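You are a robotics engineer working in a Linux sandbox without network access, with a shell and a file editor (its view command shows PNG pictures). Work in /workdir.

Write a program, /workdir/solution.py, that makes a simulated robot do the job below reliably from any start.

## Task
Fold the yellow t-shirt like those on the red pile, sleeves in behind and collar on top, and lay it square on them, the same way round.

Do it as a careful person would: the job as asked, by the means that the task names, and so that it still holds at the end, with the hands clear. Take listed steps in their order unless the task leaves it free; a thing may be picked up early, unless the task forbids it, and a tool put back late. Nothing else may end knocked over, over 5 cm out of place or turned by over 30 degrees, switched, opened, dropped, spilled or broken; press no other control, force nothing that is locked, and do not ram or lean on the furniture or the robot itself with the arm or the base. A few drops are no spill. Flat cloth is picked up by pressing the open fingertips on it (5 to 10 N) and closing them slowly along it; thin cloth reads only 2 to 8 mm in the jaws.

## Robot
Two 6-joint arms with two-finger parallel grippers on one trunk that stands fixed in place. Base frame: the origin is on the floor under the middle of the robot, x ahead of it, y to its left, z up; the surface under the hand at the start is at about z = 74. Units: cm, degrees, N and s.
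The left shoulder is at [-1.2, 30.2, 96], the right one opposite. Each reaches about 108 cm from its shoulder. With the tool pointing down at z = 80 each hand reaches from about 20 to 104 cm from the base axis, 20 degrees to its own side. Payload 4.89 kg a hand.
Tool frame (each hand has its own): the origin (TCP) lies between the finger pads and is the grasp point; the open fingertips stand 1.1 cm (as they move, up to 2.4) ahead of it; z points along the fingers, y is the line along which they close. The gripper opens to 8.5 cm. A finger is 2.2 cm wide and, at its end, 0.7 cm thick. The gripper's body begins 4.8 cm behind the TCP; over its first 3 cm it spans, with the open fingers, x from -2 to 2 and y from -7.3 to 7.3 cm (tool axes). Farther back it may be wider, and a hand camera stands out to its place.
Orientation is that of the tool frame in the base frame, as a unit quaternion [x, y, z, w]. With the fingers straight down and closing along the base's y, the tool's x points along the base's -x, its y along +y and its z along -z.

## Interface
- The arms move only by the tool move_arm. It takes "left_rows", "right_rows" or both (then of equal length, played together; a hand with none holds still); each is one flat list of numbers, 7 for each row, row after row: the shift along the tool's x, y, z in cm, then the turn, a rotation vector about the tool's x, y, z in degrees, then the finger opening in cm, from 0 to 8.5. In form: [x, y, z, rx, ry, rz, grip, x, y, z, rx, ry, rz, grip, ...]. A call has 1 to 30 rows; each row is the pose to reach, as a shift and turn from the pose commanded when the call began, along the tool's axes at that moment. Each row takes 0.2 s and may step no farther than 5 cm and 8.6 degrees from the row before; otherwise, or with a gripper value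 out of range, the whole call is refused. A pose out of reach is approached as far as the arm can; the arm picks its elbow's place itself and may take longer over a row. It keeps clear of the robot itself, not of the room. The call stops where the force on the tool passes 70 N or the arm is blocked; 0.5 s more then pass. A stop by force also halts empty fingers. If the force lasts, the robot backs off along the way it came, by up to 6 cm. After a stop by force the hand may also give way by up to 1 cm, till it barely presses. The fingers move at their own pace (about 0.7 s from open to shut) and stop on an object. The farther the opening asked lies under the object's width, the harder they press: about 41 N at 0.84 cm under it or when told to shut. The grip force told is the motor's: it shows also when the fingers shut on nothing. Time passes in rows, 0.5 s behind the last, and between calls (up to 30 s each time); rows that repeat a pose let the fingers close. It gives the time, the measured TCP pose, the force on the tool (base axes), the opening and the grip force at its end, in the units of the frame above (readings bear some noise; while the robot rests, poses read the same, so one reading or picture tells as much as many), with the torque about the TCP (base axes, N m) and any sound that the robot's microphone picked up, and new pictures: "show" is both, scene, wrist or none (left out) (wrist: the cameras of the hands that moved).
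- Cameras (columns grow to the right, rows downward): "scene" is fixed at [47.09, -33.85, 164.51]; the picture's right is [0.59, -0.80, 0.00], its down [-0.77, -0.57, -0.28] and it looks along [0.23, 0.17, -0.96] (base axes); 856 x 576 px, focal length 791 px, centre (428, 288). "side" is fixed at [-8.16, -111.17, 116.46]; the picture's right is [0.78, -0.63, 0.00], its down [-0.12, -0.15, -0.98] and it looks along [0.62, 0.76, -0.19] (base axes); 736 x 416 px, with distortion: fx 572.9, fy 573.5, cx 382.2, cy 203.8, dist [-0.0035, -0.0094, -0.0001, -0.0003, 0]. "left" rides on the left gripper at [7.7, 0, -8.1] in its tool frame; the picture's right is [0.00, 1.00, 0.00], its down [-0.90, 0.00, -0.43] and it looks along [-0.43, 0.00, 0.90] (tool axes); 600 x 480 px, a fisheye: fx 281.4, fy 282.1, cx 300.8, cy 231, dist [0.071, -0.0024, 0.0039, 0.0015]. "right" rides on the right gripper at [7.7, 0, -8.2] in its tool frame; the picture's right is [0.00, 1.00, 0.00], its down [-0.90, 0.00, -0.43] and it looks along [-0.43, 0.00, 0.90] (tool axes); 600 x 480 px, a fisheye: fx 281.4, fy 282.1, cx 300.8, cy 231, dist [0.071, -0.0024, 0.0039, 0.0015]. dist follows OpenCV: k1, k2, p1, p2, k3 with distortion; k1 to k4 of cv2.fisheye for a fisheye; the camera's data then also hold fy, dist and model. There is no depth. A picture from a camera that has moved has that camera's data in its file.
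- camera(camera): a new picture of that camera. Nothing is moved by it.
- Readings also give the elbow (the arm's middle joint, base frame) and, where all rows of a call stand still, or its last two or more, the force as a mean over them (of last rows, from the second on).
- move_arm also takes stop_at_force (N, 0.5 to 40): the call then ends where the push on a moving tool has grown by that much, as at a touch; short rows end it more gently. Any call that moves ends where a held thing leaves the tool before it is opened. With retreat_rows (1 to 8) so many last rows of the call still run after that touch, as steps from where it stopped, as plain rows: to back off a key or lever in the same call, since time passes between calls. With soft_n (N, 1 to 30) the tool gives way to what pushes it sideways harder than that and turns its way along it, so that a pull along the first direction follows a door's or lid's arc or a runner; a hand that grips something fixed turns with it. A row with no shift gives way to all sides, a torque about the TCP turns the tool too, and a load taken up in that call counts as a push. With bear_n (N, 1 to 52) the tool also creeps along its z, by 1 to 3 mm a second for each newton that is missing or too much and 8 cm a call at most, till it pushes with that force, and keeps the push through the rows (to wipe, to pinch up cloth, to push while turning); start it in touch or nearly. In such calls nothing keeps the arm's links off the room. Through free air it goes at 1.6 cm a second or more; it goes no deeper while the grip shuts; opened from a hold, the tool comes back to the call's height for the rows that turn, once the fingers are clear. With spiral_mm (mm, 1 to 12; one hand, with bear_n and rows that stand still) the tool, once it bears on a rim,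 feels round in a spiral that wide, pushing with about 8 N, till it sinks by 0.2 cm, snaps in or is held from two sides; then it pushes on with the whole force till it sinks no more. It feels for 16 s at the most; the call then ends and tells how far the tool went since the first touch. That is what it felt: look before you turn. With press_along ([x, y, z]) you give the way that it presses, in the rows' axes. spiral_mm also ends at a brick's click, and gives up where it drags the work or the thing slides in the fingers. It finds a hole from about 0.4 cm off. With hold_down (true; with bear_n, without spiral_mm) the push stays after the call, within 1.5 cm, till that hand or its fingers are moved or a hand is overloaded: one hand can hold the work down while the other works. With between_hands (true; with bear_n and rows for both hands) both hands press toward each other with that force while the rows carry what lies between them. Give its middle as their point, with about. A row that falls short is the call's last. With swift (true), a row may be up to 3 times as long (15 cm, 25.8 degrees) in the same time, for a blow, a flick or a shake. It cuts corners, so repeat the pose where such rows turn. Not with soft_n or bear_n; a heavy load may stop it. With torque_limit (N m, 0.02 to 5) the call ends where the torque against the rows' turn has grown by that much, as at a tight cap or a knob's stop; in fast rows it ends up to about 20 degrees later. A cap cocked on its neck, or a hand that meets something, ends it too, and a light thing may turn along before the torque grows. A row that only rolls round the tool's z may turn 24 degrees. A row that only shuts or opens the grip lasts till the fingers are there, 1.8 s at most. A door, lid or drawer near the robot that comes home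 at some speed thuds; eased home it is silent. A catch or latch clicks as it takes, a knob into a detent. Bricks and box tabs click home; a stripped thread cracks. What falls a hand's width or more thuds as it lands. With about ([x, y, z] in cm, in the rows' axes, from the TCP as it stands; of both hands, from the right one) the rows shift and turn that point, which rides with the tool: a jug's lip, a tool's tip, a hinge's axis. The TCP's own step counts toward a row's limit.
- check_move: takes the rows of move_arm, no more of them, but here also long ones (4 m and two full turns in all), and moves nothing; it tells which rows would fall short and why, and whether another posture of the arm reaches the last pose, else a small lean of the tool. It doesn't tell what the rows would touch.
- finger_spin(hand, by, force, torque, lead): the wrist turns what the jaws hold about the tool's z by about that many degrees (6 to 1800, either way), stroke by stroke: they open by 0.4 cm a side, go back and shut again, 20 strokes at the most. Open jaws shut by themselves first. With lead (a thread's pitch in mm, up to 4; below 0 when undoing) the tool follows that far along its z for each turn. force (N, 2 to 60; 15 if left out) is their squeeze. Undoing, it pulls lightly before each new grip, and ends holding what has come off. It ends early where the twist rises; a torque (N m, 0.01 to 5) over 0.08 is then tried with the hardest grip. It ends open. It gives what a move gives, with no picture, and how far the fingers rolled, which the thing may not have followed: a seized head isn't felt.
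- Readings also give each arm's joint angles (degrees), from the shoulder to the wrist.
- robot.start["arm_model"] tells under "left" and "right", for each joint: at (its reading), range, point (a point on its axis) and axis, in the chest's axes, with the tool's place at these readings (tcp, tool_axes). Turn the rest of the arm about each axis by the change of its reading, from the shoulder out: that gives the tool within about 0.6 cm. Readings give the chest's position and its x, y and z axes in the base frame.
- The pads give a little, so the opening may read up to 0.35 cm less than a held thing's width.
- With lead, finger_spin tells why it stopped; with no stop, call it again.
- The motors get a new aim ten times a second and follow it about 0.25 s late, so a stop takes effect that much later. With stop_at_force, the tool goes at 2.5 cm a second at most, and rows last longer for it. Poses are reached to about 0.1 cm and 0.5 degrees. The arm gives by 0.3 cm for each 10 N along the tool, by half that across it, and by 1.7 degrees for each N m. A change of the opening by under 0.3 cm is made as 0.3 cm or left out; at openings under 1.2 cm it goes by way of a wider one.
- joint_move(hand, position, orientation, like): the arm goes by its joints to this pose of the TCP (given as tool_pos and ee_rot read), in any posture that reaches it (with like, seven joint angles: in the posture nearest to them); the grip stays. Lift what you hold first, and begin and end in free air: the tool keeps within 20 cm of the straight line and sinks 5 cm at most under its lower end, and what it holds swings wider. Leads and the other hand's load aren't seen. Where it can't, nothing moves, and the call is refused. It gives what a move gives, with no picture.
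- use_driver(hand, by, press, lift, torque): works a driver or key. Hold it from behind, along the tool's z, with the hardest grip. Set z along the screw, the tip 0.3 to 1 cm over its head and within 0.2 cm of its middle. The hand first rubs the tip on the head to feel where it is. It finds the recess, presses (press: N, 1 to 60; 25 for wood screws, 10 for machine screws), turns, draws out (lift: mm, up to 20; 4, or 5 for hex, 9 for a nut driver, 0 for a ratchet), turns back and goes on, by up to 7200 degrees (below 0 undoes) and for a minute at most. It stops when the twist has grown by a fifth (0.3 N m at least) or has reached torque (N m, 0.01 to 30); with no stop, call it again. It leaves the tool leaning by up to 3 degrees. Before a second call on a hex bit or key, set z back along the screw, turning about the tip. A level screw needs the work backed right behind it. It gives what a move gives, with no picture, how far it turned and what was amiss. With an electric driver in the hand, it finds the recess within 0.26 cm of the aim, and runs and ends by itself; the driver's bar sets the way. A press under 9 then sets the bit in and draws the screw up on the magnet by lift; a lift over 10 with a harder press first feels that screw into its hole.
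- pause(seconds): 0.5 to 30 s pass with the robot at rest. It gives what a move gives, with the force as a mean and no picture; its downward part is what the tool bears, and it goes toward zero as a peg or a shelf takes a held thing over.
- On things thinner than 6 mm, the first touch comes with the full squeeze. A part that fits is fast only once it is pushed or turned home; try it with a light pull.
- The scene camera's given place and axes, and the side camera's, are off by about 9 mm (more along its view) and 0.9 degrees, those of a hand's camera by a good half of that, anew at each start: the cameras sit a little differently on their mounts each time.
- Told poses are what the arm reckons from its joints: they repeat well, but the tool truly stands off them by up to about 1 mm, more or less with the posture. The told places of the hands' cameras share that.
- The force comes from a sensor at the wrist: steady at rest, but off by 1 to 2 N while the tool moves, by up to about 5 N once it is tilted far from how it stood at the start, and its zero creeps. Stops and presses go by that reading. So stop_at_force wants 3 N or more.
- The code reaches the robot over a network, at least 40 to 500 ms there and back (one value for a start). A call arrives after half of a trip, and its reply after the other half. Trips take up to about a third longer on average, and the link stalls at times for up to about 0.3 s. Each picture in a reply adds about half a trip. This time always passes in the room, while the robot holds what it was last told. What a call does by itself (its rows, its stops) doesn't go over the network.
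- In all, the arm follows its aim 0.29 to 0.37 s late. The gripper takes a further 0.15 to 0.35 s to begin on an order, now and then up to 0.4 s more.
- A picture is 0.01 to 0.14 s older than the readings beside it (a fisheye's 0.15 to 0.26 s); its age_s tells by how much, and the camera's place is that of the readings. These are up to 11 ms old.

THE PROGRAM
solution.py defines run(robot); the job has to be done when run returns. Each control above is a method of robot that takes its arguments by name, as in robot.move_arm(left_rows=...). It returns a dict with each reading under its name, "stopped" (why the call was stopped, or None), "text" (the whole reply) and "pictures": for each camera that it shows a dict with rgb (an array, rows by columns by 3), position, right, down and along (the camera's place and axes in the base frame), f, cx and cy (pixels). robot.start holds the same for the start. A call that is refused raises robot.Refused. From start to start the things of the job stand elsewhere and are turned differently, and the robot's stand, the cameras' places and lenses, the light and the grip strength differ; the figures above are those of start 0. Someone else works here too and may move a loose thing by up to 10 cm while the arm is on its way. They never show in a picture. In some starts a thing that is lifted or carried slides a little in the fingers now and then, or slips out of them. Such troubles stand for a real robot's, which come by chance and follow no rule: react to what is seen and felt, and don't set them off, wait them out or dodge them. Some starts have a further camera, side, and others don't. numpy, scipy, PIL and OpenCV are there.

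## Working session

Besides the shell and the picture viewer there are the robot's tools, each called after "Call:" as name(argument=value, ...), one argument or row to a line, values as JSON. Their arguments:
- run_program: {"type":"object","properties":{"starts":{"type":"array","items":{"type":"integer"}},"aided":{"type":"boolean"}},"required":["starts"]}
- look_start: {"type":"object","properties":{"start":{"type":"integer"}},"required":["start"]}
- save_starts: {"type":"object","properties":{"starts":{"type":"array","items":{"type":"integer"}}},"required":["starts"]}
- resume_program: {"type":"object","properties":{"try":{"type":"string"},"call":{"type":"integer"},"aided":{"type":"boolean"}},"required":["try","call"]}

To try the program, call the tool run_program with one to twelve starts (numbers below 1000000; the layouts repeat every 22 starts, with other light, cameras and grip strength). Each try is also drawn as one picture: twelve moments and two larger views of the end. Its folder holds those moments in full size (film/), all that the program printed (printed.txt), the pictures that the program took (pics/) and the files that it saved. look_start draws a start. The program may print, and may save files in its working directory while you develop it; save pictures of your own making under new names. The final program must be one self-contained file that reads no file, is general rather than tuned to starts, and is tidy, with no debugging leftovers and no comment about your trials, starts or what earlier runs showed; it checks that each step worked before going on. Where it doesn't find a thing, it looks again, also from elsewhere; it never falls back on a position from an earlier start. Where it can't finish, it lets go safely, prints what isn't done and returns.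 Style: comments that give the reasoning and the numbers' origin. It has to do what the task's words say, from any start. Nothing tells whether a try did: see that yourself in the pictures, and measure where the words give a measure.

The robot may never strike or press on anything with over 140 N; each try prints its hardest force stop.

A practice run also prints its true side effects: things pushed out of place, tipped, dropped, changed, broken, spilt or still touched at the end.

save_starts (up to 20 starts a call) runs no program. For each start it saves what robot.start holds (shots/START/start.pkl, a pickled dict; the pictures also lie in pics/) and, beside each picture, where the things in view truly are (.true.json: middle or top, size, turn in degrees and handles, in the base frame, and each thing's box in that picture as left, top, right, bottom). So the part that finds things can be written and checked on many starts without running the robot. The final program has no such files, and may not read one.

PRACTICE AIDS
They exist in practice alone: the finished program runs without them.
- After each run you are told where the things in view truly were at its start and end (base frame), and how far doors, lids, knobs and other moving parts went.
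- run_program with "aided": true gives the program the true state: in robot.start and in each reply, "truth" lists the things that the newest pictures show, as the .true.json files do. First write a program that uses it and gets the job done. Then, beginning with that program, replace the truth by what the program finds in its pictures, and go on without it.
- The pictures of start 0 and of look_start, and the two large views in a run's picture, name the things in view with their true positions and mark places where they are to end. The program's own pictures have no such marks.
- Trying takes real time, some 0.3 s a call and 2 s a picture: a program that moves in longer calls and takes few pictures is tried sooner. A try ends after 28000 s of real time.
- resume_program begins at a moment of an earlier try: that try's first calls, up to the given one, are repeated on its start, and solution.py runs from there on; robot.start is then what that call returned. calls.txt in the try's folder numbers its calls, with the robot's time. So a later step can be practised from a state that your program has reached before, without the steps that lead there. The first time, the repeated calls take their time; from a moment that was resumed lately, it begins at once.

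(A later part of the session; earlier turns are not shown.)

```bash
cd /workdir && cat src/d_hands.py
```

```text
# ---------------------------------------------------------------- hands at the table

class Hands:
    """Looking at the table and pinching cloth on it, in the table's frame.

    x runs along the near edge from the corner by the wall, y into the table,
    z up from its top. A hand is placed by its shut fingertips.
    """

    TABLE = 74.0      # the robot's data give the table's height roughly; it is then felt
    DEADLINE = 1400.0  # s; the job takes 210, and each fresh go from a heap about 300 more
    PRESS = 0.38      # the arm gives 0.3 cm per 10 N: about 5 N with open fingers, 12 N shut
    PINCH = 4.0       # this opening gathers a pleat 2 cm high, which fills the pads
    CLEAR = 4.5       # from a pinch to the pile: the open finger's outside, at the pile's height
    HOLDING = 0.07    # empty jaws read under 0.05 cm, a thin pleat of the shirt 0.1 or more
    # Corners of the gripper's body and of its camera, in the tool's frame.
    HULL = np.array([(x, s * y, z) for s in (-1, 1) for x, y, z in
                     ((2, 7.3, -5), (-2, 7.3, -5), (-4.5, 4.5, -12), (10.5, 2.5, -8))])

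    def __init__(self, robot):
        self.rig = Rig(robot)
        self.arms = self.rig.arms
        self.pile, self.pile_top = None, 4.0   # a guess, until the top has been felt

    def room(self, hand, pose, other=None):
        """What is left of the arm's reach, and of its way to the wall, the table, its own base and the other wrist."""
        arm, p, fingers = self.arms[hand], pose[:3], pose[3:6]
        wrist, end = p - fingers * arm.hand, arm.chain(p, fingers)[1]
        room = min(arm.spare(p, fingers) - 1.5, p[0] + (self.HULL @ arm.axes(pose)[0]).min(),
                   norm((wrist - arm.base)[:2]) - 29.0)   # the arm refuses to fold up closer than 28 cm
        if end[1] > -7:
            # A leaning hand lowers the forearm's end, which is about 7 cm thick and has the pile to clear.
            room = min(room, end[2] - 13.0)
        if hand == "left":
            # The forearm, about 5.5 cm thick to each side, runs one wrist offset nearer the wall than the hand.
            room = min(room, wrist[0] - abs(arm.offset) - 5.5)
        if other is not None:
            room = min(room, norm(wrist - other[:3] + other[3:6] * arm.hand) - 17.0)
        return room

    def first_with_room(self, hand, poses, other=None):
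        options = []
        for pose in poses:
            options.append((self.room(hand, pose, other), pose))
            if options[-1][0] >= 0:
                break
        return max(options, key=lambda option: option[0])[1]

    def pose(self, hand, xy, z, front=heading(90), level=False, other=None, aim=False):
        """The fingertips' lowest point at (xy, z), the jaws closing across `front`.

        Where the arm needs it the hand leans away from the shoulder or toward the
        wall; with `level` only in the plane of `front`, so both fingertips touch alike,
        and with `aim` about the table's point, so the camera keeps it in view.
        """
        arm, front = self.arms[hand], unit(front)
        away = np.asarray(xy) - arm.base[:2]
        turns = (0, 30, 60, 90) if hand == "left" else (0, 30, 180)
        ways = [front * np.sign(front @ away)] if level else [heading(angle_of(away) + a) for a in turns]

        def leaned(tilt, toward):
            fingers = leaning(tilt, toward)
            tips = at(xy, 0) - z * fingers if aim else at(xy, z + FINGER * math.sin(math.radians(tilt)))
            return arm.pose(tips - TIP * fingers, fingers, front)

        return self.first_with_room(hand, (leaned(t, way) for t in range(0, 70, 3) for way in ways), other)

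    def poses(self, level=False, **spots):
        """Poses for spots (xy, z, front); the right wrist makes way for the left."""
        poses = {}
        for hand in sorted(spots):
            poses[hand] = self.pose(hand, *spots[hand], level=level, other=poses.get("left"))
        return poses

    def front_for(self, hand, xy, wish, either=True):
        """The front nearest to the wish with which the hand can pinch at xy.

        Leaning by over 36 degrees would bring the hand's camera down on the table.
        """
        def cost(front):
            pose = self.pose(hand, xy, 0, front, level=True)
            tilt = math.degrees(math.acos(min(1.0, -pose[5])))
            short = max(0.0, -self.room(hand, pose))
            off = math.degrees(math.acos(min(1.0, abs(front @ unit(wish)))))
            return off + 0.6 * tilt + 10 * max(0.0, tilt - 36) + 100 * short + 0.05 * abs(pose[6])

        angles = np.r_[np.arange(-60, 61, 10), np.arange(120, 241, 10) if either else []]
        return min((heading(angle_of(wish) + a) for a in angles), key=cost)

    def tips(self, hand):
        return self.rig.tcp(hand) + TIP * self.rig.axes(hand)[:, 2]

    def front(self, hand):
        return -self.rig.axes(hand)[:2, 0]

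    def holds(self, hand):
        return self.rig.grip[hand] == 0 and self.rig.width(hand) > self.HOLDING

    def go(self, **move):
        return self.rig.plan().go(**move)

    def run(self, plan, look=False, **options):
        """Carry out a plan; raises Trouble unless the hands arrive with what they held."""
        held = [h for h in self.arms if self.holds(h)]
        stopped = plan.run(look, **options)
        note(self.rig, stopped, plan)  # DEV
        for hand in held:
            if self.rig.grip[hand] == 0 and not self.holds(hand):
                raise Spoilt(f"the shirt slipped from the {hand} hand")
        if stopped and "stop_at_force" not in options:
            raise Trouble(stopped)
        if not stopped and max(norm(plan.state[h][:3] - self.rig.tcp(h)) for h in plan.used) > 2.5:
            raise Trouble("an arm fell short of its aim")
        return stopped

    def parked(self):
        """The left hand clear of the right arm's way, and farther from the wall than its forearm reaches."""
        return self.pose("left", (36, -34), 26)

    def view(self, hand, centre=(48, 28), span=(52, 36), z=0.3, scale=5.0):
        view = TopView(self.rig.picture(hand), np.subtract(centre, span), np.add(centre, span), z, scale)
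        show(view)  # DEV
        return view

    def look_at(self, xy, z, front=heading(90), **others):
        """Take a picture with the right hand's open fingers over xy."""
        self.run(self.go(right=self.pose("right", xy, z, front, aim=True), grip=OPEN, ease=2, **others).wait(1), look=True)

    def look(self):
        """The whole working area; from 50 cm up the camera sees 60 cm between the picture's top and the fingers."""
        if self.rig.time() > self.DEADLINE:
            raise Lost("too much time has gone")
        for xy in ((35, 26), (65, 22)):
            self.look_at(xy, 50, left=self.parked())
            self.follow_pile()
            view = self.view("right")
            if view.area(view.shirt()) > 60:
                return view
        raise Lost("the yellow shirt is nowhere on the table")

    def follow_pile(self):
        """Whether the right hand's newest picture shows that the pile has been moved."""
        before = self.pile.centre
        self.pile.follow(TopView(self.rig.picture("right"), before - 28, before + 28, self.pile_top - 1, 4.0))
        return self.pile.centre is not before

    def feel(self, xy, z):
        """The height of the surface at xy, found with a light touch within 3 cm of z."""
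        self.run(self.go(right=[self.pose("right", xy, z + 12), self.pose("right", xy, z + 3)], grip=0.0, ease=2).wait(1))
        touched = self.run(self.go(right=self.pose("right", xy, z - 3), speed=2), stop_at_force=3.5)
        height = self.tips("right")[2]
        self.run(self.go(right=self.pose("right", xy, z + 10)))
        if not touched:
            raise Trouble("the fingers met nothing where the pictures show a surface")
        return height

    def find_table(self):
        """Lay the working frame on the table's corner, looking from 65 cm above it."""
        rig = self.rig
        rig.set_frame(np.zeros(3), np.eye(3))
        for bearing, distance in ((-3, 54), (-30, 54), (-15, 40), (-55, 50)):
            xy = rig.right.base[:2] + distance * heading(bearing)
            self.run(self.go(right=rig.right.pose(at(xy, self.TABLE + 56), front=heading(bearing - 42))).wait(1), look=True)
            found = find_table(rig.picture("right"), self.TABLE)
            if found:
                corner, along = found
                rig.set_frame(at(corner, self.TABLE), np.column_stack([at(along, 0), at(left_of(along), 0), UP]))
                return
        raise Lost("no table with a yellow shirt and a red pile was found")

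    def survey(self):
        """Find the table and the pile, feel their heights, and correct the right camera's given place."""
        rig = self.rig
        self.find_table()
        view = self.view("right", (60, 28), (64, 36))
        free = view.depth(view.bare()) * (abs(view.grid - (40, 28)) < 18).all(2)
        pile = view.grid[view.pile()].mean(0)
        self.run(self.go(left=self.parked(), right=self.pose("right", (40, 28), 30)))
        rig.set_frame(rig.origin + UP * self.feel(view.peak(free), 0), rig.frame)

        # From one spot, facing two opposite ways, the camera's mounting error shifts the pile opposite ways.
        places = []
        for front in (heading(180), heading(0)):
            self.look_at(pile + 7.7 * front, 34, front)
            view = self.view("right", pile, 30, self.pile_top - 1)
            places.append(view.grid[view.pile()].mean(0))
        error = (places[0] - places[1]) / 2
        if norm(error) < 2:
            rig.camera_shift["right"] += at(error, 0) @ rig.axes("right")
        log("table", rig.origin, "camera", error, places)  # DEV
        pile = np.mean(places, 0)
        self.pile_top = self.feel(pile, self.pile_top)

        # An error along the camera's view would scale the pile, and shows as a shift between two views.
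        first, second = (self.pile_from(pile, aside).centre for aside in (-7, 7))
        error = (second[0] - first[0]) / 14 * (rig.picture("right").place[2] - self.pile_top + 1)
        if abs(error) < 2:
            rig.camera_shift["right"] += error * UP @ rig.axes("right")
        log("height", error, first, second)  # DEV

        # The corrected camera shows the near edge, over which the shirt will be folded, to about 0.2 cm.
        self.look_at((35, 26), 50)
        edge = near_edge(self.view("right"), 34)
        rig.set_frame(rig.origin + edge * rig.frame[:, 1], rig.frame)
        log("edge", edge)  # DEV
        self.measure_pile(pile - (0, edge))

    def pile_from(self, xy, aside=0.0):
        """Look straight down on the pile, whose rounded edges lie 1 cm under its top."""
        self.look_at(xy + (aside, 6), self.pile_top + 24)
        view = self.view("right", xy, 28, self.pile_top - 1, 8.0)
        mask = view.pile()
        return Box(view.outline(mask), collar_end(view, mask))

    def measure_pile(self, xy):
        """Measure the pile, again from nearer if it has been moved."""
        for _ in range(3):
            self.pile = self.pile_from(xy)
            log("pile", self.pile_top, self.pile.centre, angle_of(self.pile.axis), self.pile.width, self.pile.length)  # DEV
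            if norm(self.pile.centre - xy) < 4:
                return
            xy = self.pile.centre
        raise Trouble("the pile couldn't be measured")

    def close_tip(self, hand, tip):
        """A tip that was seen from afar, found again in the hand's newest picture."""
        view = self.view(hand, tip.place, 16, 1.0, 8.0)
        inside = ndimage.binary_erosion(view.seen, iterations=4)
        tips = [t for t in find_tips(view.outline(view.shirt()))
                if t.out @ tip.out > 0.4 and view.sample(inside, t.place[None])[0] > 0.9]
        if not tips:
            raise Trouble("a corner of the shirt is no longer where it was")
        return max(tips, key=lambda t: 0.5 * (t.place - tip.place) @ tip.out - norm(t.place - tip.place))

    def pinch(self, opening=PINCH, floor=0.0, **spots):
        """Press the open fingertips on the cloth and shut them along it; spots are (xy, front)."""
        def poses(z):
            return self.poses(True, **{h: (xy, floor + z, front) for h, (xy, front) in spots.items()})

        self.run(self.rig.plan().go(**through(poses(10), poses(3)), grip=opening, ease=2)
                 .go(**poses(-self.PRESS), speed=7).wait(1).grip(**dict.fromkeys(spots, 0.0)))
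        missed = [h for h in spots if not self.holds(h)]
        if missed:
            self.run(self.rig.plan().grip(**dict.fromkeys(spots, opening)).go(**poses(10)))
            raise Trouble(f"the {missed[0]} hand caught no cloth")

    def release(self, *hands, **sweeps):
        """Open just enough to free the pleat, and rise clear of it; a low sweep (x, y, z) first rolls it out flat."""
        def moved(share, up):
            goals = {h: self.tips(h) + share * sweeps.get(h, 3 * UP) + up * UP for h in hands}
            return self.poses(**{h: (goal[:2], goal[2], self.front(h)) for h, goal in goals.items()})

        self.run(self.rig.plan().grip(**dict.fromkeys(hands, 2.5)).go(**through(moved(1, 0), moved(1.2, 5)), speed=15))

    def let_go(self):
        """Free both hands. What one still holds aloft is drawn out over the table, so that its corners show."""
        holding = [h for h in self.arms if self.holds(h) and self.tips(h)[2] > 6]
        others = [h for h in self.arms if h not in holding[-1:]]
        self.release(*others)
        if holding:
            hand = holding[-1]
            away = {"left": self.parked()} if hand == "right" else {"right": self.pose("right", (75, 25), 40)}
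            here = self.tips(hand)
            path = [self.pose(hand, here[:2], max(here[2], 25), self.front(hand)), self.pose(hand, (42, 21), 54),
                    self.pose(hand, (34, 17), 28), self.pose(hand, (18, 10), 3)]
            self.run(self.go(**{hand: path}, **away, ease=4))
            self.release(hand)
```

```bash
cd /workdir && cat src/e_spread.py
```

```text
# ---------------------------------------------------------------- spreading

class Spreader(Hands):
    """Turns a heap into a shirt that lies flat on its face, hem toward the robot.

    Hung from any point, the shirt's lowest point is a corner. Hung from a cuff,
    that is the far hem corner or the other cuff; hung from both, the lowest
    corner on the left hand's side shares a side seam with what that hand holds.
    Held by this pair the shirt hangs flat, and is laid down like a tablecloth.
    """

    DIAGONAL = norm(Layout.CUFF + Layout.HEM)
    LEFT_REACH = 21.0   # how far into the table the left hand can pinch, leaning by 30 degrees
    # The ways of the hem corner and the cuff in laying the shirt down, 35.5 cm apart, which leaves the
    # seam just slack. They begin as high as the shirt hangs and go aside faster than down, so the far side
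    # trails from its first touch, by 10 cm in all. Drawing back toward the robot unfolds the collar.
    LAYING = np.array([((46, 12, 47), (53, 45.5, 57)), ((59, 12, 42), (70, 44, 54)), ((53, 12.5, 32), (56, 46.5, 42)),
                       ((39, 10.5, 20), (39, 45.3, 27)), ((26, 8, 9), (22, 43, 12)), ((18.5, 7, 4), (12, 42, 5)),
                       ((14, 6.3, 2.5), (5.2, 41, 2.5))])

    def spread(self):
        """Returns the layout, once the shirt lies smooth and face down."""
        side = None
        for laid in range(9):
            view = self.look()
            layout = Layout(view)
            log("layout", layout.origin, angle_of(layout.axis), layout.top_misfit, layout.misfits, layout.sleeves, layout.face_up, view.area(view.shirt()))  # DEV
            # A smooth shirt fits its pattern to about 1 cm. Folding draws out some rumples, and more
            # are put up with each time, as every new hold also shears the front against the back a little.
            smooth = layout.top_misfit < 1.4 + 0.06 * laid and max(layout.flaws.values()) < 2.0 + 0.35 * laid
            smooth = smooth and not self.again(laid)  # DEV
            sides = [s for s in (1, -1) if self.can_take(layout, s)]
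            if len(sides) == 2 and smooth and not layout.face_up and layout.axis[1] > 0.97:
                return layout
            # A flaw stays in the side that is held, and falls out of the other. Taking the far side turns the
            # shirt over; by the wall the hands must lean and pinch less neatly, so that isn't done twice running.
            costs = {s: layout.flaws[s] + 1.5 * (layout.face_up != (s == 1)) + 2.5 * (s == side == -1) for s in sides}
            costs = {1: 0} if self.again(laid) and 1 in sides else costs  # DEV
            side = min(costs, key=costs.get) if sides and laid != 5 else None
            if side:
                self.pinch_side(layout, side)
            else:
                self.take_from_heap(view)
            self.lay_out()
        raise Trouble("the shirt wouldn't lie flat")

    def again(self, laid): return False  # DEV

    def can_take(self, layout, side):
        """Whether two thirds of the shirt lie open, with a side's two corners a seam apart and within reach."""
        if layout.area < 1130 or layout.sleeves[side] < 19 or layout.edge(side, 4, 4) < 8:
            return False
        hem, cuff = layout.place(list(layout.holds(side).values()))
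        return 0.5 < hem[1] < 17 and 29 < norm(cuff - hem) < 41

    def pinch_side(self, layout, side, opening=Hands.PINCH):
        spots = {h: layout.place(spot) for h, spot in layout.holds(side).items()}
        spots["left"] += layout.axis * max(0.0, 1.8 - spots["left"][1])   # the fingers must land on the table
        inward = side * left_of(layout.axis)
        for hand, xy in spots.items():
            # Close to the pile the right jaws close along its edge: the other way they are only a finger wide.
            gap = self.pile.beyond(xy)
            wish, clear = (inward, 2 * FINGER) if hand == "right" and gap < self.CLEAR else (layout.axis, self.CLEAR)
            xy = xy + inward * max(0.0, clear - gap)
            spots[hand] = xy, self.front_for(hand, xy, wish, either=False)
        self.pinch(opening, **spots)
        return spots

    def take_from_heap(self, view):
        """Ends with a hem corner in the left hand and the cuff of the same side in the right."""
        tip = self.lowest_tip(view)
        for _ in range(6):
            if not (tip and self.pick(tip)):
                self.grab()
            tip, length = self.trail(self.DIAGONAL)
            if length > 36 and tip.place[1] > self.LEFT_REACH - 4:
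                tip, length = self.trail(length + 1)
            if length < 36 or tip.place[1] > self.LEFT_REACH:
                # That hold was far from any corner, but the trailing end is one.
                self.put_down("right", tip.place + 0.6 * length * heading(60), left=self.parked())
                continue
            self.pinch_left(tip)
            near, far = self.third_corners(length)
            # A cuff or a hem corner hangs 17 to 21 cm low; the collar's points hang less low, and are blunter.
            low = near and near.depth > 15
            if low and far and norm(near.place - far.place) > 29:
                # Only the hem's corners lie so far apart (32 cm), so both hands had cuffs.
                tip = Tip(np.array([11.0, 6.0]), heading(215), 90)
                self.put_down("left", tip.place - 1.1 * tip.out)
                if self.pick(tip):
                    return self.swing_round(near)
                tip = None
            elif low and length > 46 and not (far and far.turn > near.turn + 8):
                # Closing across the cuff's edge, and turning back from there, leaves the sleeve untwisted.
                return self.pinch(right=(near.place - 1.6 * near.out, heading(angle_of(near.out) + 55)))
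            else:
                # The right hand had a hem corner or the collar: begin again from the likeliest cuff.
                tip = max(filter(None, (near, far)), key=lambda t: t.turn, default=None)
                self.put_down("left", self.tips("left")[:2] + (2, 3))
        raise Trouble("no two corners of the shirt were found")

    def put_down(self, hand, xy, **others):
        self.run(self.go(**{hand: self.pose(hand, xy, 3.5)}, **others, ease=2))
        self.release(hand)

    def pinch_left(self, tip):
        spot = tip.place - 1.1 * tip.out
        self.pinch(left=(spot, self.front_for("left", spot, heading(np.clip(angle_of(-tip.out), 65, 115)), False)))

    def swing_round(self, hem):
        """Carry the held cuff beyond its hem corner, with the seam slack, and take that corner with the left hand."""
        lifted = self.pose("right", self.tips("right")[:2], 14, self.front("right"))
        self.run(self.go(right=[lifted, self.pose("right", hem.place + (2, 27), 14)], ease=2)
                 .go(left=self.pose("left", hem.place - (1, 5), 20), grip=OPEN, ease=2).wait(1), look=True)
        self.pinch_left(self.close_tip("left", hem))

    def free_tips(self, view):
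        """Tips where the hand has room beside the wall, the table's edge and the pile."""
        return [t for t in find_tips(view.outline(view.shirt()))
                if t.place[0] > 7 and t.place[1] > 2 and self.pile.beyond(t.place) > self.CLEAR]

    def lowest_tip(self, view):
        """The heap's likeliest corner: the sharpest of those that lie flat, as a fold's open end does not."""
        ring = view.outline(view.shirt())
        middle = np.maximum(ring.mean(0), (20, 8))
        pictures = []
        for aside in (-8, 8):
            self.look_at(middle + (aside, 3), np.clip(1.2 * np.ptp(ring[:, 1]), 26, 50))
            pictures.append(self.rig.picture("right"))
        near = TopView(pictures[1], middle - 40, middle + 40, 0.0, 8.0)
        show(near)  # DEV
        tips = sorted(self.free_tips(near), key=lambda t: -t.turn)[:5]
        if not tips:
            return None
        places = np.array([triangulate(pictures[1], pictures[0], tip.place) for tip in tips])
        log("tips", [(p, round(t.turn)) for t, p in zip(tips, places)])  # DEV
        # A corner turns by about 90 degrees; a centimetre of height counts as much as 20 of them.
        # The two views give heights to about 0.7 cm.
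        raised = np.maximum(0.0, places[:, 2] - np.percentile(places[:, 2], 25) - 0.7)
        best = np.argmax(np.minimum([t.turn for t in tips], 95) - 20 * raised)
        return Tip(places[best, :2], tips[best].out, tips[best].turn)

    def pick(self, tip):
        """Pinch a tip with the right hand, after a last close look in case the shirt has moved; False on a miss."""
        front = self.front_for("right", tip.place, tip.out)
        self.look_at(tip.place + 2 * tip.out + 2 * front, 16, front, left=self.parked())
        try:
            tip = self.close_tip("right", tip)
            spot = tip.place - 1.1 * tip.out
            if self.pile.beyond(spot) > self.CLEAR:
                self.pinch(right=(spot, self.front_for("right", spot, front, either=False)))
                return True
        except Trouble as trouble:
            print("taking the shirt elsewhere:", trouble)
        return False

    def grab(self):
        """Pinch the shirt where it is broadest, also on the pile, with the height found by touch."""
        def broadest(view):
            # Over the pile's edge, only one finger would bear on the cloth.
            free = (view.grid > (6, 1)).all(2) & (abs(self.pile.beyond(view.grid)) > 3)
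            return view.peak(view.depth(view.shirt() & free))

        self.look_at(broadest(self.look()) + (0, 6), 34)
        xy = broadest(self.view("right", z=2.0))
        floor = self.feel(xy, 2 + self.pile_top * (self.pile.beyond(xy) < 0))
        self.pinch(floor=floor, right=(xy, self.front_for("right", xy, heading(90))))
        # Straight up, so that the shirt doesn't drag the pile along.
        self.run(self.go(right=self.pose("right", xy, 40, self.front("right")), ease=2))

    def trail(self, expected):
        """Hang the shirt from the right hand and draw it out; returns the trailing corner and its distance."""
        here, height = self.tips("right")[:2], max(12, self.tips("right")[2])
        # If it hangs as long as expected, the corner ends within the left hand's reach.
        # The shirt passes to the left of the pile.
        start, way = np.array([24.0, 3.5]), heading(60)
        middle = np.array([32.0, 18.0])   # should the shirt slip, it falls well inside the table
        high = expected + 8
        self.run(self.go(right=[self.pose("right", here, height, self.front("right")),
                                self.pose("right", (here + middle) / 2, 40, heading(150)),
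                                self.pose("right", middle, high - 3, heading(150)),
                                self.pose("right", start, high, heading(150))], left=self.parked(), ease=6))
        # The hand goes aside faster than down, so the lower end trails from its first touch and can't bunch up.
        self.run(self.go(right=[self.pose("right", start + 3 * way, high - 6, heading(150)),
                                self.pose("right", start + 0.385 * expected * way, 0.79 * expected, heading(150)),
                                self.pose("right", start + 0.77 * expected * way, 0.475 * expected, heading(120)),
                                self.pose("right", start + (expected + 4) * way, 15)],
                         left=[self.parked(), self.parked(), self.pose("left", start + (7, -12), 28),
                               self.pose("left", start + (6, 2), 24)], ease=3).wait(1), look=True)
        view = self.view("left", start + 15 * way, 28)
        tip = min(find_tips(view.outline(view.shirt())), key=lambda t: t.place @ way)
        length = norm(self.tips("right") - at(tip.place, 0))
        log("trail", tip.place, tip.out, tip.turn, length)  # DEV
        return tip, length

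    def third_corners(self, length):
        """Hang the shirt from both hands and lay it toward the wall; the right hand then lets go.

        Returns the lowest corners of the left hand's half and of the right hand's, where there are any.
        """
        way = heading(80)

        def both(x, z):
            # A shorter hold leaves room on the table for a sleeve that sticks out past the left hand.
            left = np.array([x, np.clip(self.DIAGONAL - length, 1, 9)])
            return self.poses(left=(left, z), right=(left + (length - 1) * way, z, heading(100)))

        self.run(self.go(**through(both(34, 22), both(37, 42)), ease=4).wait(1))
        self.run(self.go(**through(both(31, 32), both(16, 14)), ease=3).grip(right=OPEN))
        self.look_at((44, 26), 34)
        view = self.view("right")
        halves = [], []
        for tip in find_tips(view.outline(view.shirt())):
            tip.depth, along = (tip.place - self.tips("left")[:2]) @ sides_of(way)
            if tip.depth > 9:   # the rest is cloth that hung from the hands
                halves[int(along > length / 2)].append(tip)
        log("third", [(t.place, round(t.turn), (t.place - self.tips("left")[:2]) @ sides_of(way)) for half in halves for t in half])  # DEV
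        return [max(half, key=lambda t: t.depth, default=None) for half in halves]

    def lay_out(self):
        """Hang the shirt from the held side, and lay it down as near the wall as the right arm reaches."""
        def step(hem, cuff):
            return self.poses(left=(hem[:2], hem[2]), right=(cuff[:2], cuff[2], heading(95)))

        for shift in np.outer(np.arange(0, 10, 0.5), (1, -0.35, 0)):
            last = step(*self.LAYING[-1] + shift)["right"]
            # It is to lean by 40 degrees at most, with which it could also pinch there.
            if self.room("right", last) >= 0 and last[5] < -0.76:
                break
        ways = self.LAYING + shift
        # Laid 7 degrees aslant, the far cuff comes 5.5 cm farther back, which may take it past a near pile.
        straight, aslant = self.pile.beyond(ways[-1, 1, :2] + np.array([(46.7, -2.5), (46.5, 3)]))
        if straight < min(aslant - 1, 2 * FINGER):
            ways[3:, 0] += (4.2, 1.3, 0)
        log("shift", shift, straight, aslant)  # DEV
        steps = [step(*spots) for spots in ways]
        middle = (self.tips("left")[0] + self.LAYING[0, 0, 0]) / 2
        lifted = self.poses(left=((middle, 7), 28), right=((middle + 6, 38), 34, heading(60)))
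        self.run(self.go(**through(lifted, *steps[:2]), ease=5).wait(2))
        self.run(self.go(**through(*steps[2:]), ease=3))
        self.release("left", "right")
```

```bash
cd /workdir && cat src/f_fold.py
```

```text
# ---------------------------------------------------------------- folding and stacking

class Folder(Spreader):
    """Folds the sides in and the hem up, then turns the packet over on to the pile."""

    OVERHANG = 6.2   # of the fold, past the table's edge; held any deeper, the packet narrows at the shoulders
    NIP = 3.0        # a fold bears little weight, and a smaller pleat leaves less of a lump
    NEAT = 2.5       # the task's allowance in size and place
    axis = heading(90)   # from the hem to the collar, as last seen

    def half_widths(self):
        """At the hem and at the cuff. The strip is to widen upward, since a packet that hangs from its fold
        narrows at the shoulders, and its wings flop over if the fold is wider than 21 cm."""
        return {"left": self.pile.width / 2 - 1.0, "right": self.pile.width / 2 - 0.45}

    def fold_right(self):
        layout = self.spread()
        # Drawn 8 cm from the wall, the other side can be pinched with upright hands.
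        room = self.pile.beyond(layout.place(np.linspace(Layout.HEM, Layout.HALF[5], 12))).min()
        self.fold_side(layout, 1, self.half_widths(), np.clip(room - 3, 2, 8))

    def fold_left(self):
        layout = Layout(self.look(), (-1,))
        halves = self.half_widths()
        right = {"left": layout.edge(1, 4), "right": layout.edge(1, Layout.CUFF[1])}
        log("layout", layout.origin, angle_of(layout.axis), layout.misfits, layout.sleeves, right, halves)  # DEV
        error = right["right"] - halves["right"]
        if layout.misfits[-1] > 2.8 or layout.sleeves[-1] < 20 or abs(error) > 3.2:
            raise Spoilt("the first side isn't folded straight")
        # Half of the first fold's error goes into the width, and half into the collar's place.
        # The outer sleeve draws its shoulder in when the packet hangs, so this side is left wider.
        extra = {"left": 0.0, "right": error / 2 + 1.1}
        self.fold_side(layout, -1, {h: 2 * halves[h] - right[h] + extra[h] for h in halves})

    def fold_side(self, layout, side, halves, draw=0.0):
        """Carry the hem corner and the cuff over the fold's line in low arcs, after drawing them outward."""
        spots = self.pinch_side(layout, side, self.NIP)
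        (hem, hem_front), (cuff, cuff_front) = spots.values()
        out, steps = -side * left_of(layout.axis), []
        if draw > 0:
            def drawn(hem, share, z):
                """Raised cloth sags, and so draws the shirt by a quarter of its height more."""
                return self.poses(left=(hem + out * (share * draw - z / 4), z, hem_front),
                                  right=(cuff + out * (share * draw - z / 8 - 1.3), z / 2 + 5.2, cuff_front))

            # Wherever a rumple had left the hem corner, it goes where the pattern has it.
            proper = layout.place(Layout.HEM + Layout.INSIDE)
            steps = [drawn(hem, 0, 4), drawn((hem + proper) / 2, 0.6, 6), drawn(proper, 1, 1.5), drawn(proper, 1, 1.5)]
            spots["left"] = proper, hem_front
            halves = dict(halves, left=halves["left"] - 1.3)   # the hem stretches, and follows less far
        # The pinch gathers a little of the way, and more so on the sleeve. Jaws that close along
        # the fold make the cloth go round a finger's width too.
        taken = {"left": 0.4, "right": 0.9 + 2 * FINGER * abs(cuff_front @ out) ** 1.5}
        # With a radius under 2.2 cm the hem's narrow flap wouldn't turn over.
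        radius = {h: max(2.2, (xy - layout.origin) @ out - halves[h] - taken[h]) for h, (xy, _) in spots.items()}
        # Mirrored in a line that slants outward, the cuff lands higher up; but the side seam must stay slack.
        rise = {"left": 0.0, "right": np.clip(34.8 - (cuff - spots["left"][0]) @ layout.axis, -3, 1)}
        log("fold", spots, radius, rise, draw)  # DEV

        def swung(a):
            return self.poses(**{h: (xy + out * (draw - radius[h] * (1 - math.cos(a))) + layout.axis * rise[h] * math.sin(a / 2),
                                     min(0.9 * radius[h] + 0.5, 7) * math.sin(a) + 1.3 * a / math.pi, front)
                                 for h, (xy, front) in spots.items()})

        steps += [swung(a) for a in np.radians(range(60 if steps else 30, 181, 30))]
        self.run(self.go(**through(*steps), speed=18, ease=2))
        # The hem's narrow flap needs a push to stay over; at the cuff, one would drag the sleeve and the shoulder in.
        self.release("left", "right", left=at(-3.5 * out, 3.0))

    def fold_half(self):
        """Draw the strip toward the robot by its hem, and fold that up over the table's edge."""
        view = self.look()
        strip = Box(view.outline(view.shirt()), heading(90))
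        axis = self.axis = strip.axis
        log("strip", strip.centre, angle_of(axis), strip.width, strip.length, strip.beyond(strip.ring).max(), strip.beyond(strip.ring).min())  # DEV
        show(view, [], [strip.corners()])  # DEV
        # The jaws will hold the packet 6 cm from its fold. Much wider than the pile there, its wings would flop over.
        shoulders, held = (strip.width_at(down) - self.pile.width for down in (8, self.pile.length - 6))
        log("widths", shoulders, held)  # DEV
        if (not -self.NEAT - 0.4 < held < 1.4 or abs(shoulders) > self.NEAT + 0.3
                or abs(strip.length - Layout.COLLAR[1]) > 4 or strip.beyond(strip.ring).max() > 3 or axis[1] < 0.93):
            raise Spoilt("the sides aren't folded to the pile's width")
        spots = {}
        for hand, side in (("left", -1), ("right", 1)):
            inward = side * left_of(axis)
            corner = strip.ring[np.argmax(strip.ring @ (-inward - axis))]
            hem = (strip.ring[abs((strip.ring - corner) @ inward - 1.7) < 1.1] @ axis).min()
            # The near finger lands on the hem's very edge, as a stub left hanging would curl under.
            spots[hand] = (corner + 1.7 * inward + (hem - corner @ axis + self.PINCH / 2 + 0.1) * axis, inward)
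        self.pinch(**spots)
        collar, length = strip.point(0, 1), self.pile.length + 0.9
        # Where the collar has to stop, and where the fold then comes to lie.
        stop = collar - axis * (collar[1] / axis[1] - length + self.OVERHANG)
        fold = stop - length * axis
        # From the fold to each pinch, less what the pinch gathers and the fold's roundness.
        flap = {h: (collar - xy) @ axis - length - 3.1 for h, (xy, _) in spots.items()}
        log("half", spots, stop, flap)  # DEV

        def both(share, extra, z):
            return self.poses(**{h: (xy + axis * ((fold - xy) @ axis + share * flap[h] + extra), z, front)
                                 for h, (xy, front) in spots.items()})

        # The hem is drawn high, or the strip's own weight would pull it off the table.
        # From 20 cm up it sags in a chain's curve that is 10 cm longer than it is wide.
        start = (spots["left"][0] - fold) @ axis
        self.run(self.go(**through(both(0, start - 2, 6), both(0, start - 9, 14), both(-1, 6.6, 20)), speed=18, ease=3))
        self.run(self.go(**through(both(0, -3, 23), both(0.35, 0, 21.5), both(0.7, 0, 14), both(0.92, 0, 7), both(1, 0, 2.8)),
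                         speed=20, ease=2))
        self.release("left", "right", **dict.fromkeys(spots, at(4.5 * axis, 2.0)))

    def jaws(self, xy, z, axis, tilt, front):
        """The right hand leaning along an axis with one finger above the other; less, if the arm has no room."""
        def leaned(t):
            return self.arms["right"].pose(at(xy, z) - TIP * leaning(t, axis), leaning(t, axis), front)

        return self.first_with_room("right", map(leaned, np.arange(tilt, -30, -2)))

    def stack(self):
        """Clamp the packet's overhanging fold, hang it, turn it round, and lay it on the pile collar first."""
        self.run(self.go(left=self.pose("left", (30, -48), 34), right=self.pose("right", (45, 15), 30), grip=OPEN, ease=2))
        self.measure_pile(self.pile.centre)
        spot, axis, hang = self.find_clamp()
        side = left_of(axis)
        # The overhang droops 4 cm. The open lower fingertip, 2.5 cm behind and 3.7 cm under the shut ones' place,
        # passes beneath it to 0.9 cm from the table, and swings it up and out.
        before, *scoop = (self.jaws(spot + x * axis, z, axis, 73, side) for x, z in ((-7, -2), (1.1, -0.9), (0, 2.7)))
        self.run(self.go(right=[self.jaws(spot - 12 * axis, 20, axis, 35, side), before], ease=2)
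                 .go(right=scoop[0], speed=12).wait(1).go(right=scoop[1], speed=10).wait(1))
        self.run(self.rig.plan().grip(right=0.0), look=True)
        if not self.holds("right"):
            self.run(self.go(right=before, grip=OPEN))
            raise Trouble("the jaws missed the packet")
        # Lifted with a leaning hand, the packet's wings would fall forward into pleats. So the hand swings
        # past upright while the far half still lies flat. Ways and heights are shares of the hanging length.
        lift = ((0.06, 0.3, 45), (0.24, 0.5, 12), (0.55, 0.68, -25), (0.85, 0.88, -15), (0.95, 1.0, 0), (0.95, 1.3, 0))
        self.run(self.go(right=[self.jaws(spot + x * hang * axis, z * hang, axis, tilt, side) for x, z, tilt in lift],
                         speed=14, ease=2))
        self.lay_on_pile(hang)

    def find_clamp(self):
        """Where the fingertips go on the packet, its direction, and the length that will hang from them."""
        self.look_at((26, 10), 36)
        view = self.view("right", (30, 10), (34, 26), 1.5, 8.0)
        if view.area(view.shirt()) < 200:
            raise Spoilt("the packet is no longer at the table's edge")
        packet = Box(view.outline(view.shirt()), self.axis)
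        # The strip showed its direction better. More than 5 degrees aslant, the arm would meet the robot's body.
        axis = heading(np.clip((2 * angle_of(self.axis) + angle_of(packet.axis)) / 3, 85, 95))
        edge = near_edge(view, packet.centre[0])
        # Shut this far in, the jaws hold the sleeves too; from a shallow hold the hanging packet rolls up.
        spot = packet.centre + axis * (edge + 0.5 - packet.centre[1]) / axis[1]
        # Both wings are to be equally long, as one of over 10.9 cm flops forward.
        across, along = ((packet.ring - spot) @ sides_of(axis)).T
        across = across[abs(along - 1.5) < 2]
        spot -= left_of(axis) * (across.min() + across.max()) / 2
        depth, hang = (spot - packet.point(0, -1)) @ axis, (packet.point(0, 1) - spot) @ axis
        log("packet", packet.centre, angle_of(axis), packet.width, packet.length, packet.beyond(packet.ring).max(), "edge", edge, depth, hang)  # DEV
        show(view, [spot], [packet.corners()])  # DEV
        if abs(packet.width - self.pile.width) > self.NEAT + 0.7 or abs(hang + self.OVERHANG - 1.2 - self.pile.length) > 2 or depth < 2:
            raise Spoilt("the packet isn't folded to the pile's size")
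        return spot, axis, hang

    def lay_on_pile(self, hang):
        pile, top = self.pile, self.pile_top

        def above(run, z, tilt):
            """`run` is the way from the pile's collar end toward the robot."""
            return self.jaws(pile.point(0, 1) - pile.axis * run, top + z, pile.axis, tilt, -left_of(pile.axis))

        # The packet's lower end hangs 2.5 cm nearer the robot than the fingers.
        hover = above(-2.6, hang + 4, 0)
        halfway = self.pose("right", (self.tips("right")[:2] + hover[:2]) / 2, top + hang + 5)
        self.run(self.go(right=[halfway, hover], ease=6).wait(2), look=True)
        if self.follow_pile():
            self.run(self.go(right=above(-2.6, hang + 4, 0), ease=6).wait(1))
        # The collar touches down before the hand leans, or the shoulders would curl under. A nearly taut arc
        # then leaves no crease. Leaning by over 50 degrees would bring the knuckles down on the pile.
        arc = ((-0.09, 0.97, 0), (0.15, 0.9, 15), (0.38, 0.78, 35), (0.62, 0.6, 48), (0.85, 0.36, 50))
        # Set any lower than the packet is thick, the fingers get caught in it.
        end = np.array([hang + 0.7, 3.0])
        path = [above(run * hang, z * hang, tilt) for run, z, tilt in arc] + [above(*end, 50)]
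        self.run(self.go(right=path, speed=14, ease=2))
        # The fold rests on the lower finger, and would follow it aside. So it is drawn out a little steeper than it points.
        tilt = math.degrees(math.acos(-path[-1][5]))
        self.run(self.rig.plan().grip(right=4.0).wait(1).go(right=above(*end + 11 * heading(101 - tilt), tilt), speed=15))

    def inspect(self):
        self.look_at(self.pile.centre + (0, 3), self.pile_top + 26)
        view = self.view("right", self.pile.centre, 24, self.pile_top + 1.2, 10.0)
        if view.area(view.shirt()) < 100:
            raise Spoilt("the shirt isn't on the pile")
        found = faults(view, self.pile, self.NEAT)
        if found:
            too_late = self.rig.time() > self.DEADLINE - 200
            raise (Lost if too_late else Spoilt)("the shirt is on the pile, but not neat, for " + " and ".join(found))

    def do_job(self):
        """Each step first looks whether the one before it worked; after a mishap it is tried again."""
        steps = [self.survey, self.fold_right, self.fold_left, self.fold_half, self.stack, self.inspect]
        done = 0
        for attempt in range(20):
            try:
                if attempt and done:
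                    self.let_go()
                for step in steps[done:]:
                    step()
                    done += 1
                return
            except Lost:
                raise
            except Exception as trouble:   # also a refused move, or an outline that no shape can be fitted to
                print("trying again:", trouble)
                log("TROUBLE", trouble, "" if isinstance(trouble, Trouble) else __import__("traceback").format_exc())  # DEV
                if isinstance(trouble, Spoilt) or any(map(self.holds, self.arms)):
                    done = min(done, 1)
        raise Lost("too many steps went wrong")


def run(robot):
    folder = Folder(robot)
    try:
        folder.do_job()
        print("The yellow shirt lies folded on the pile.")
    except Lost as reason:
        print("Not done: the yellow shirt doesn't lie neatly folded on the pile, as", reason)
        if any(map(folder.holds, folder.arms)):
            try:
                folder.let_go()
            except (Trouble, robot.Refused) as trouble:
                print("Letting go of the shirt failed too:", trouble)
```

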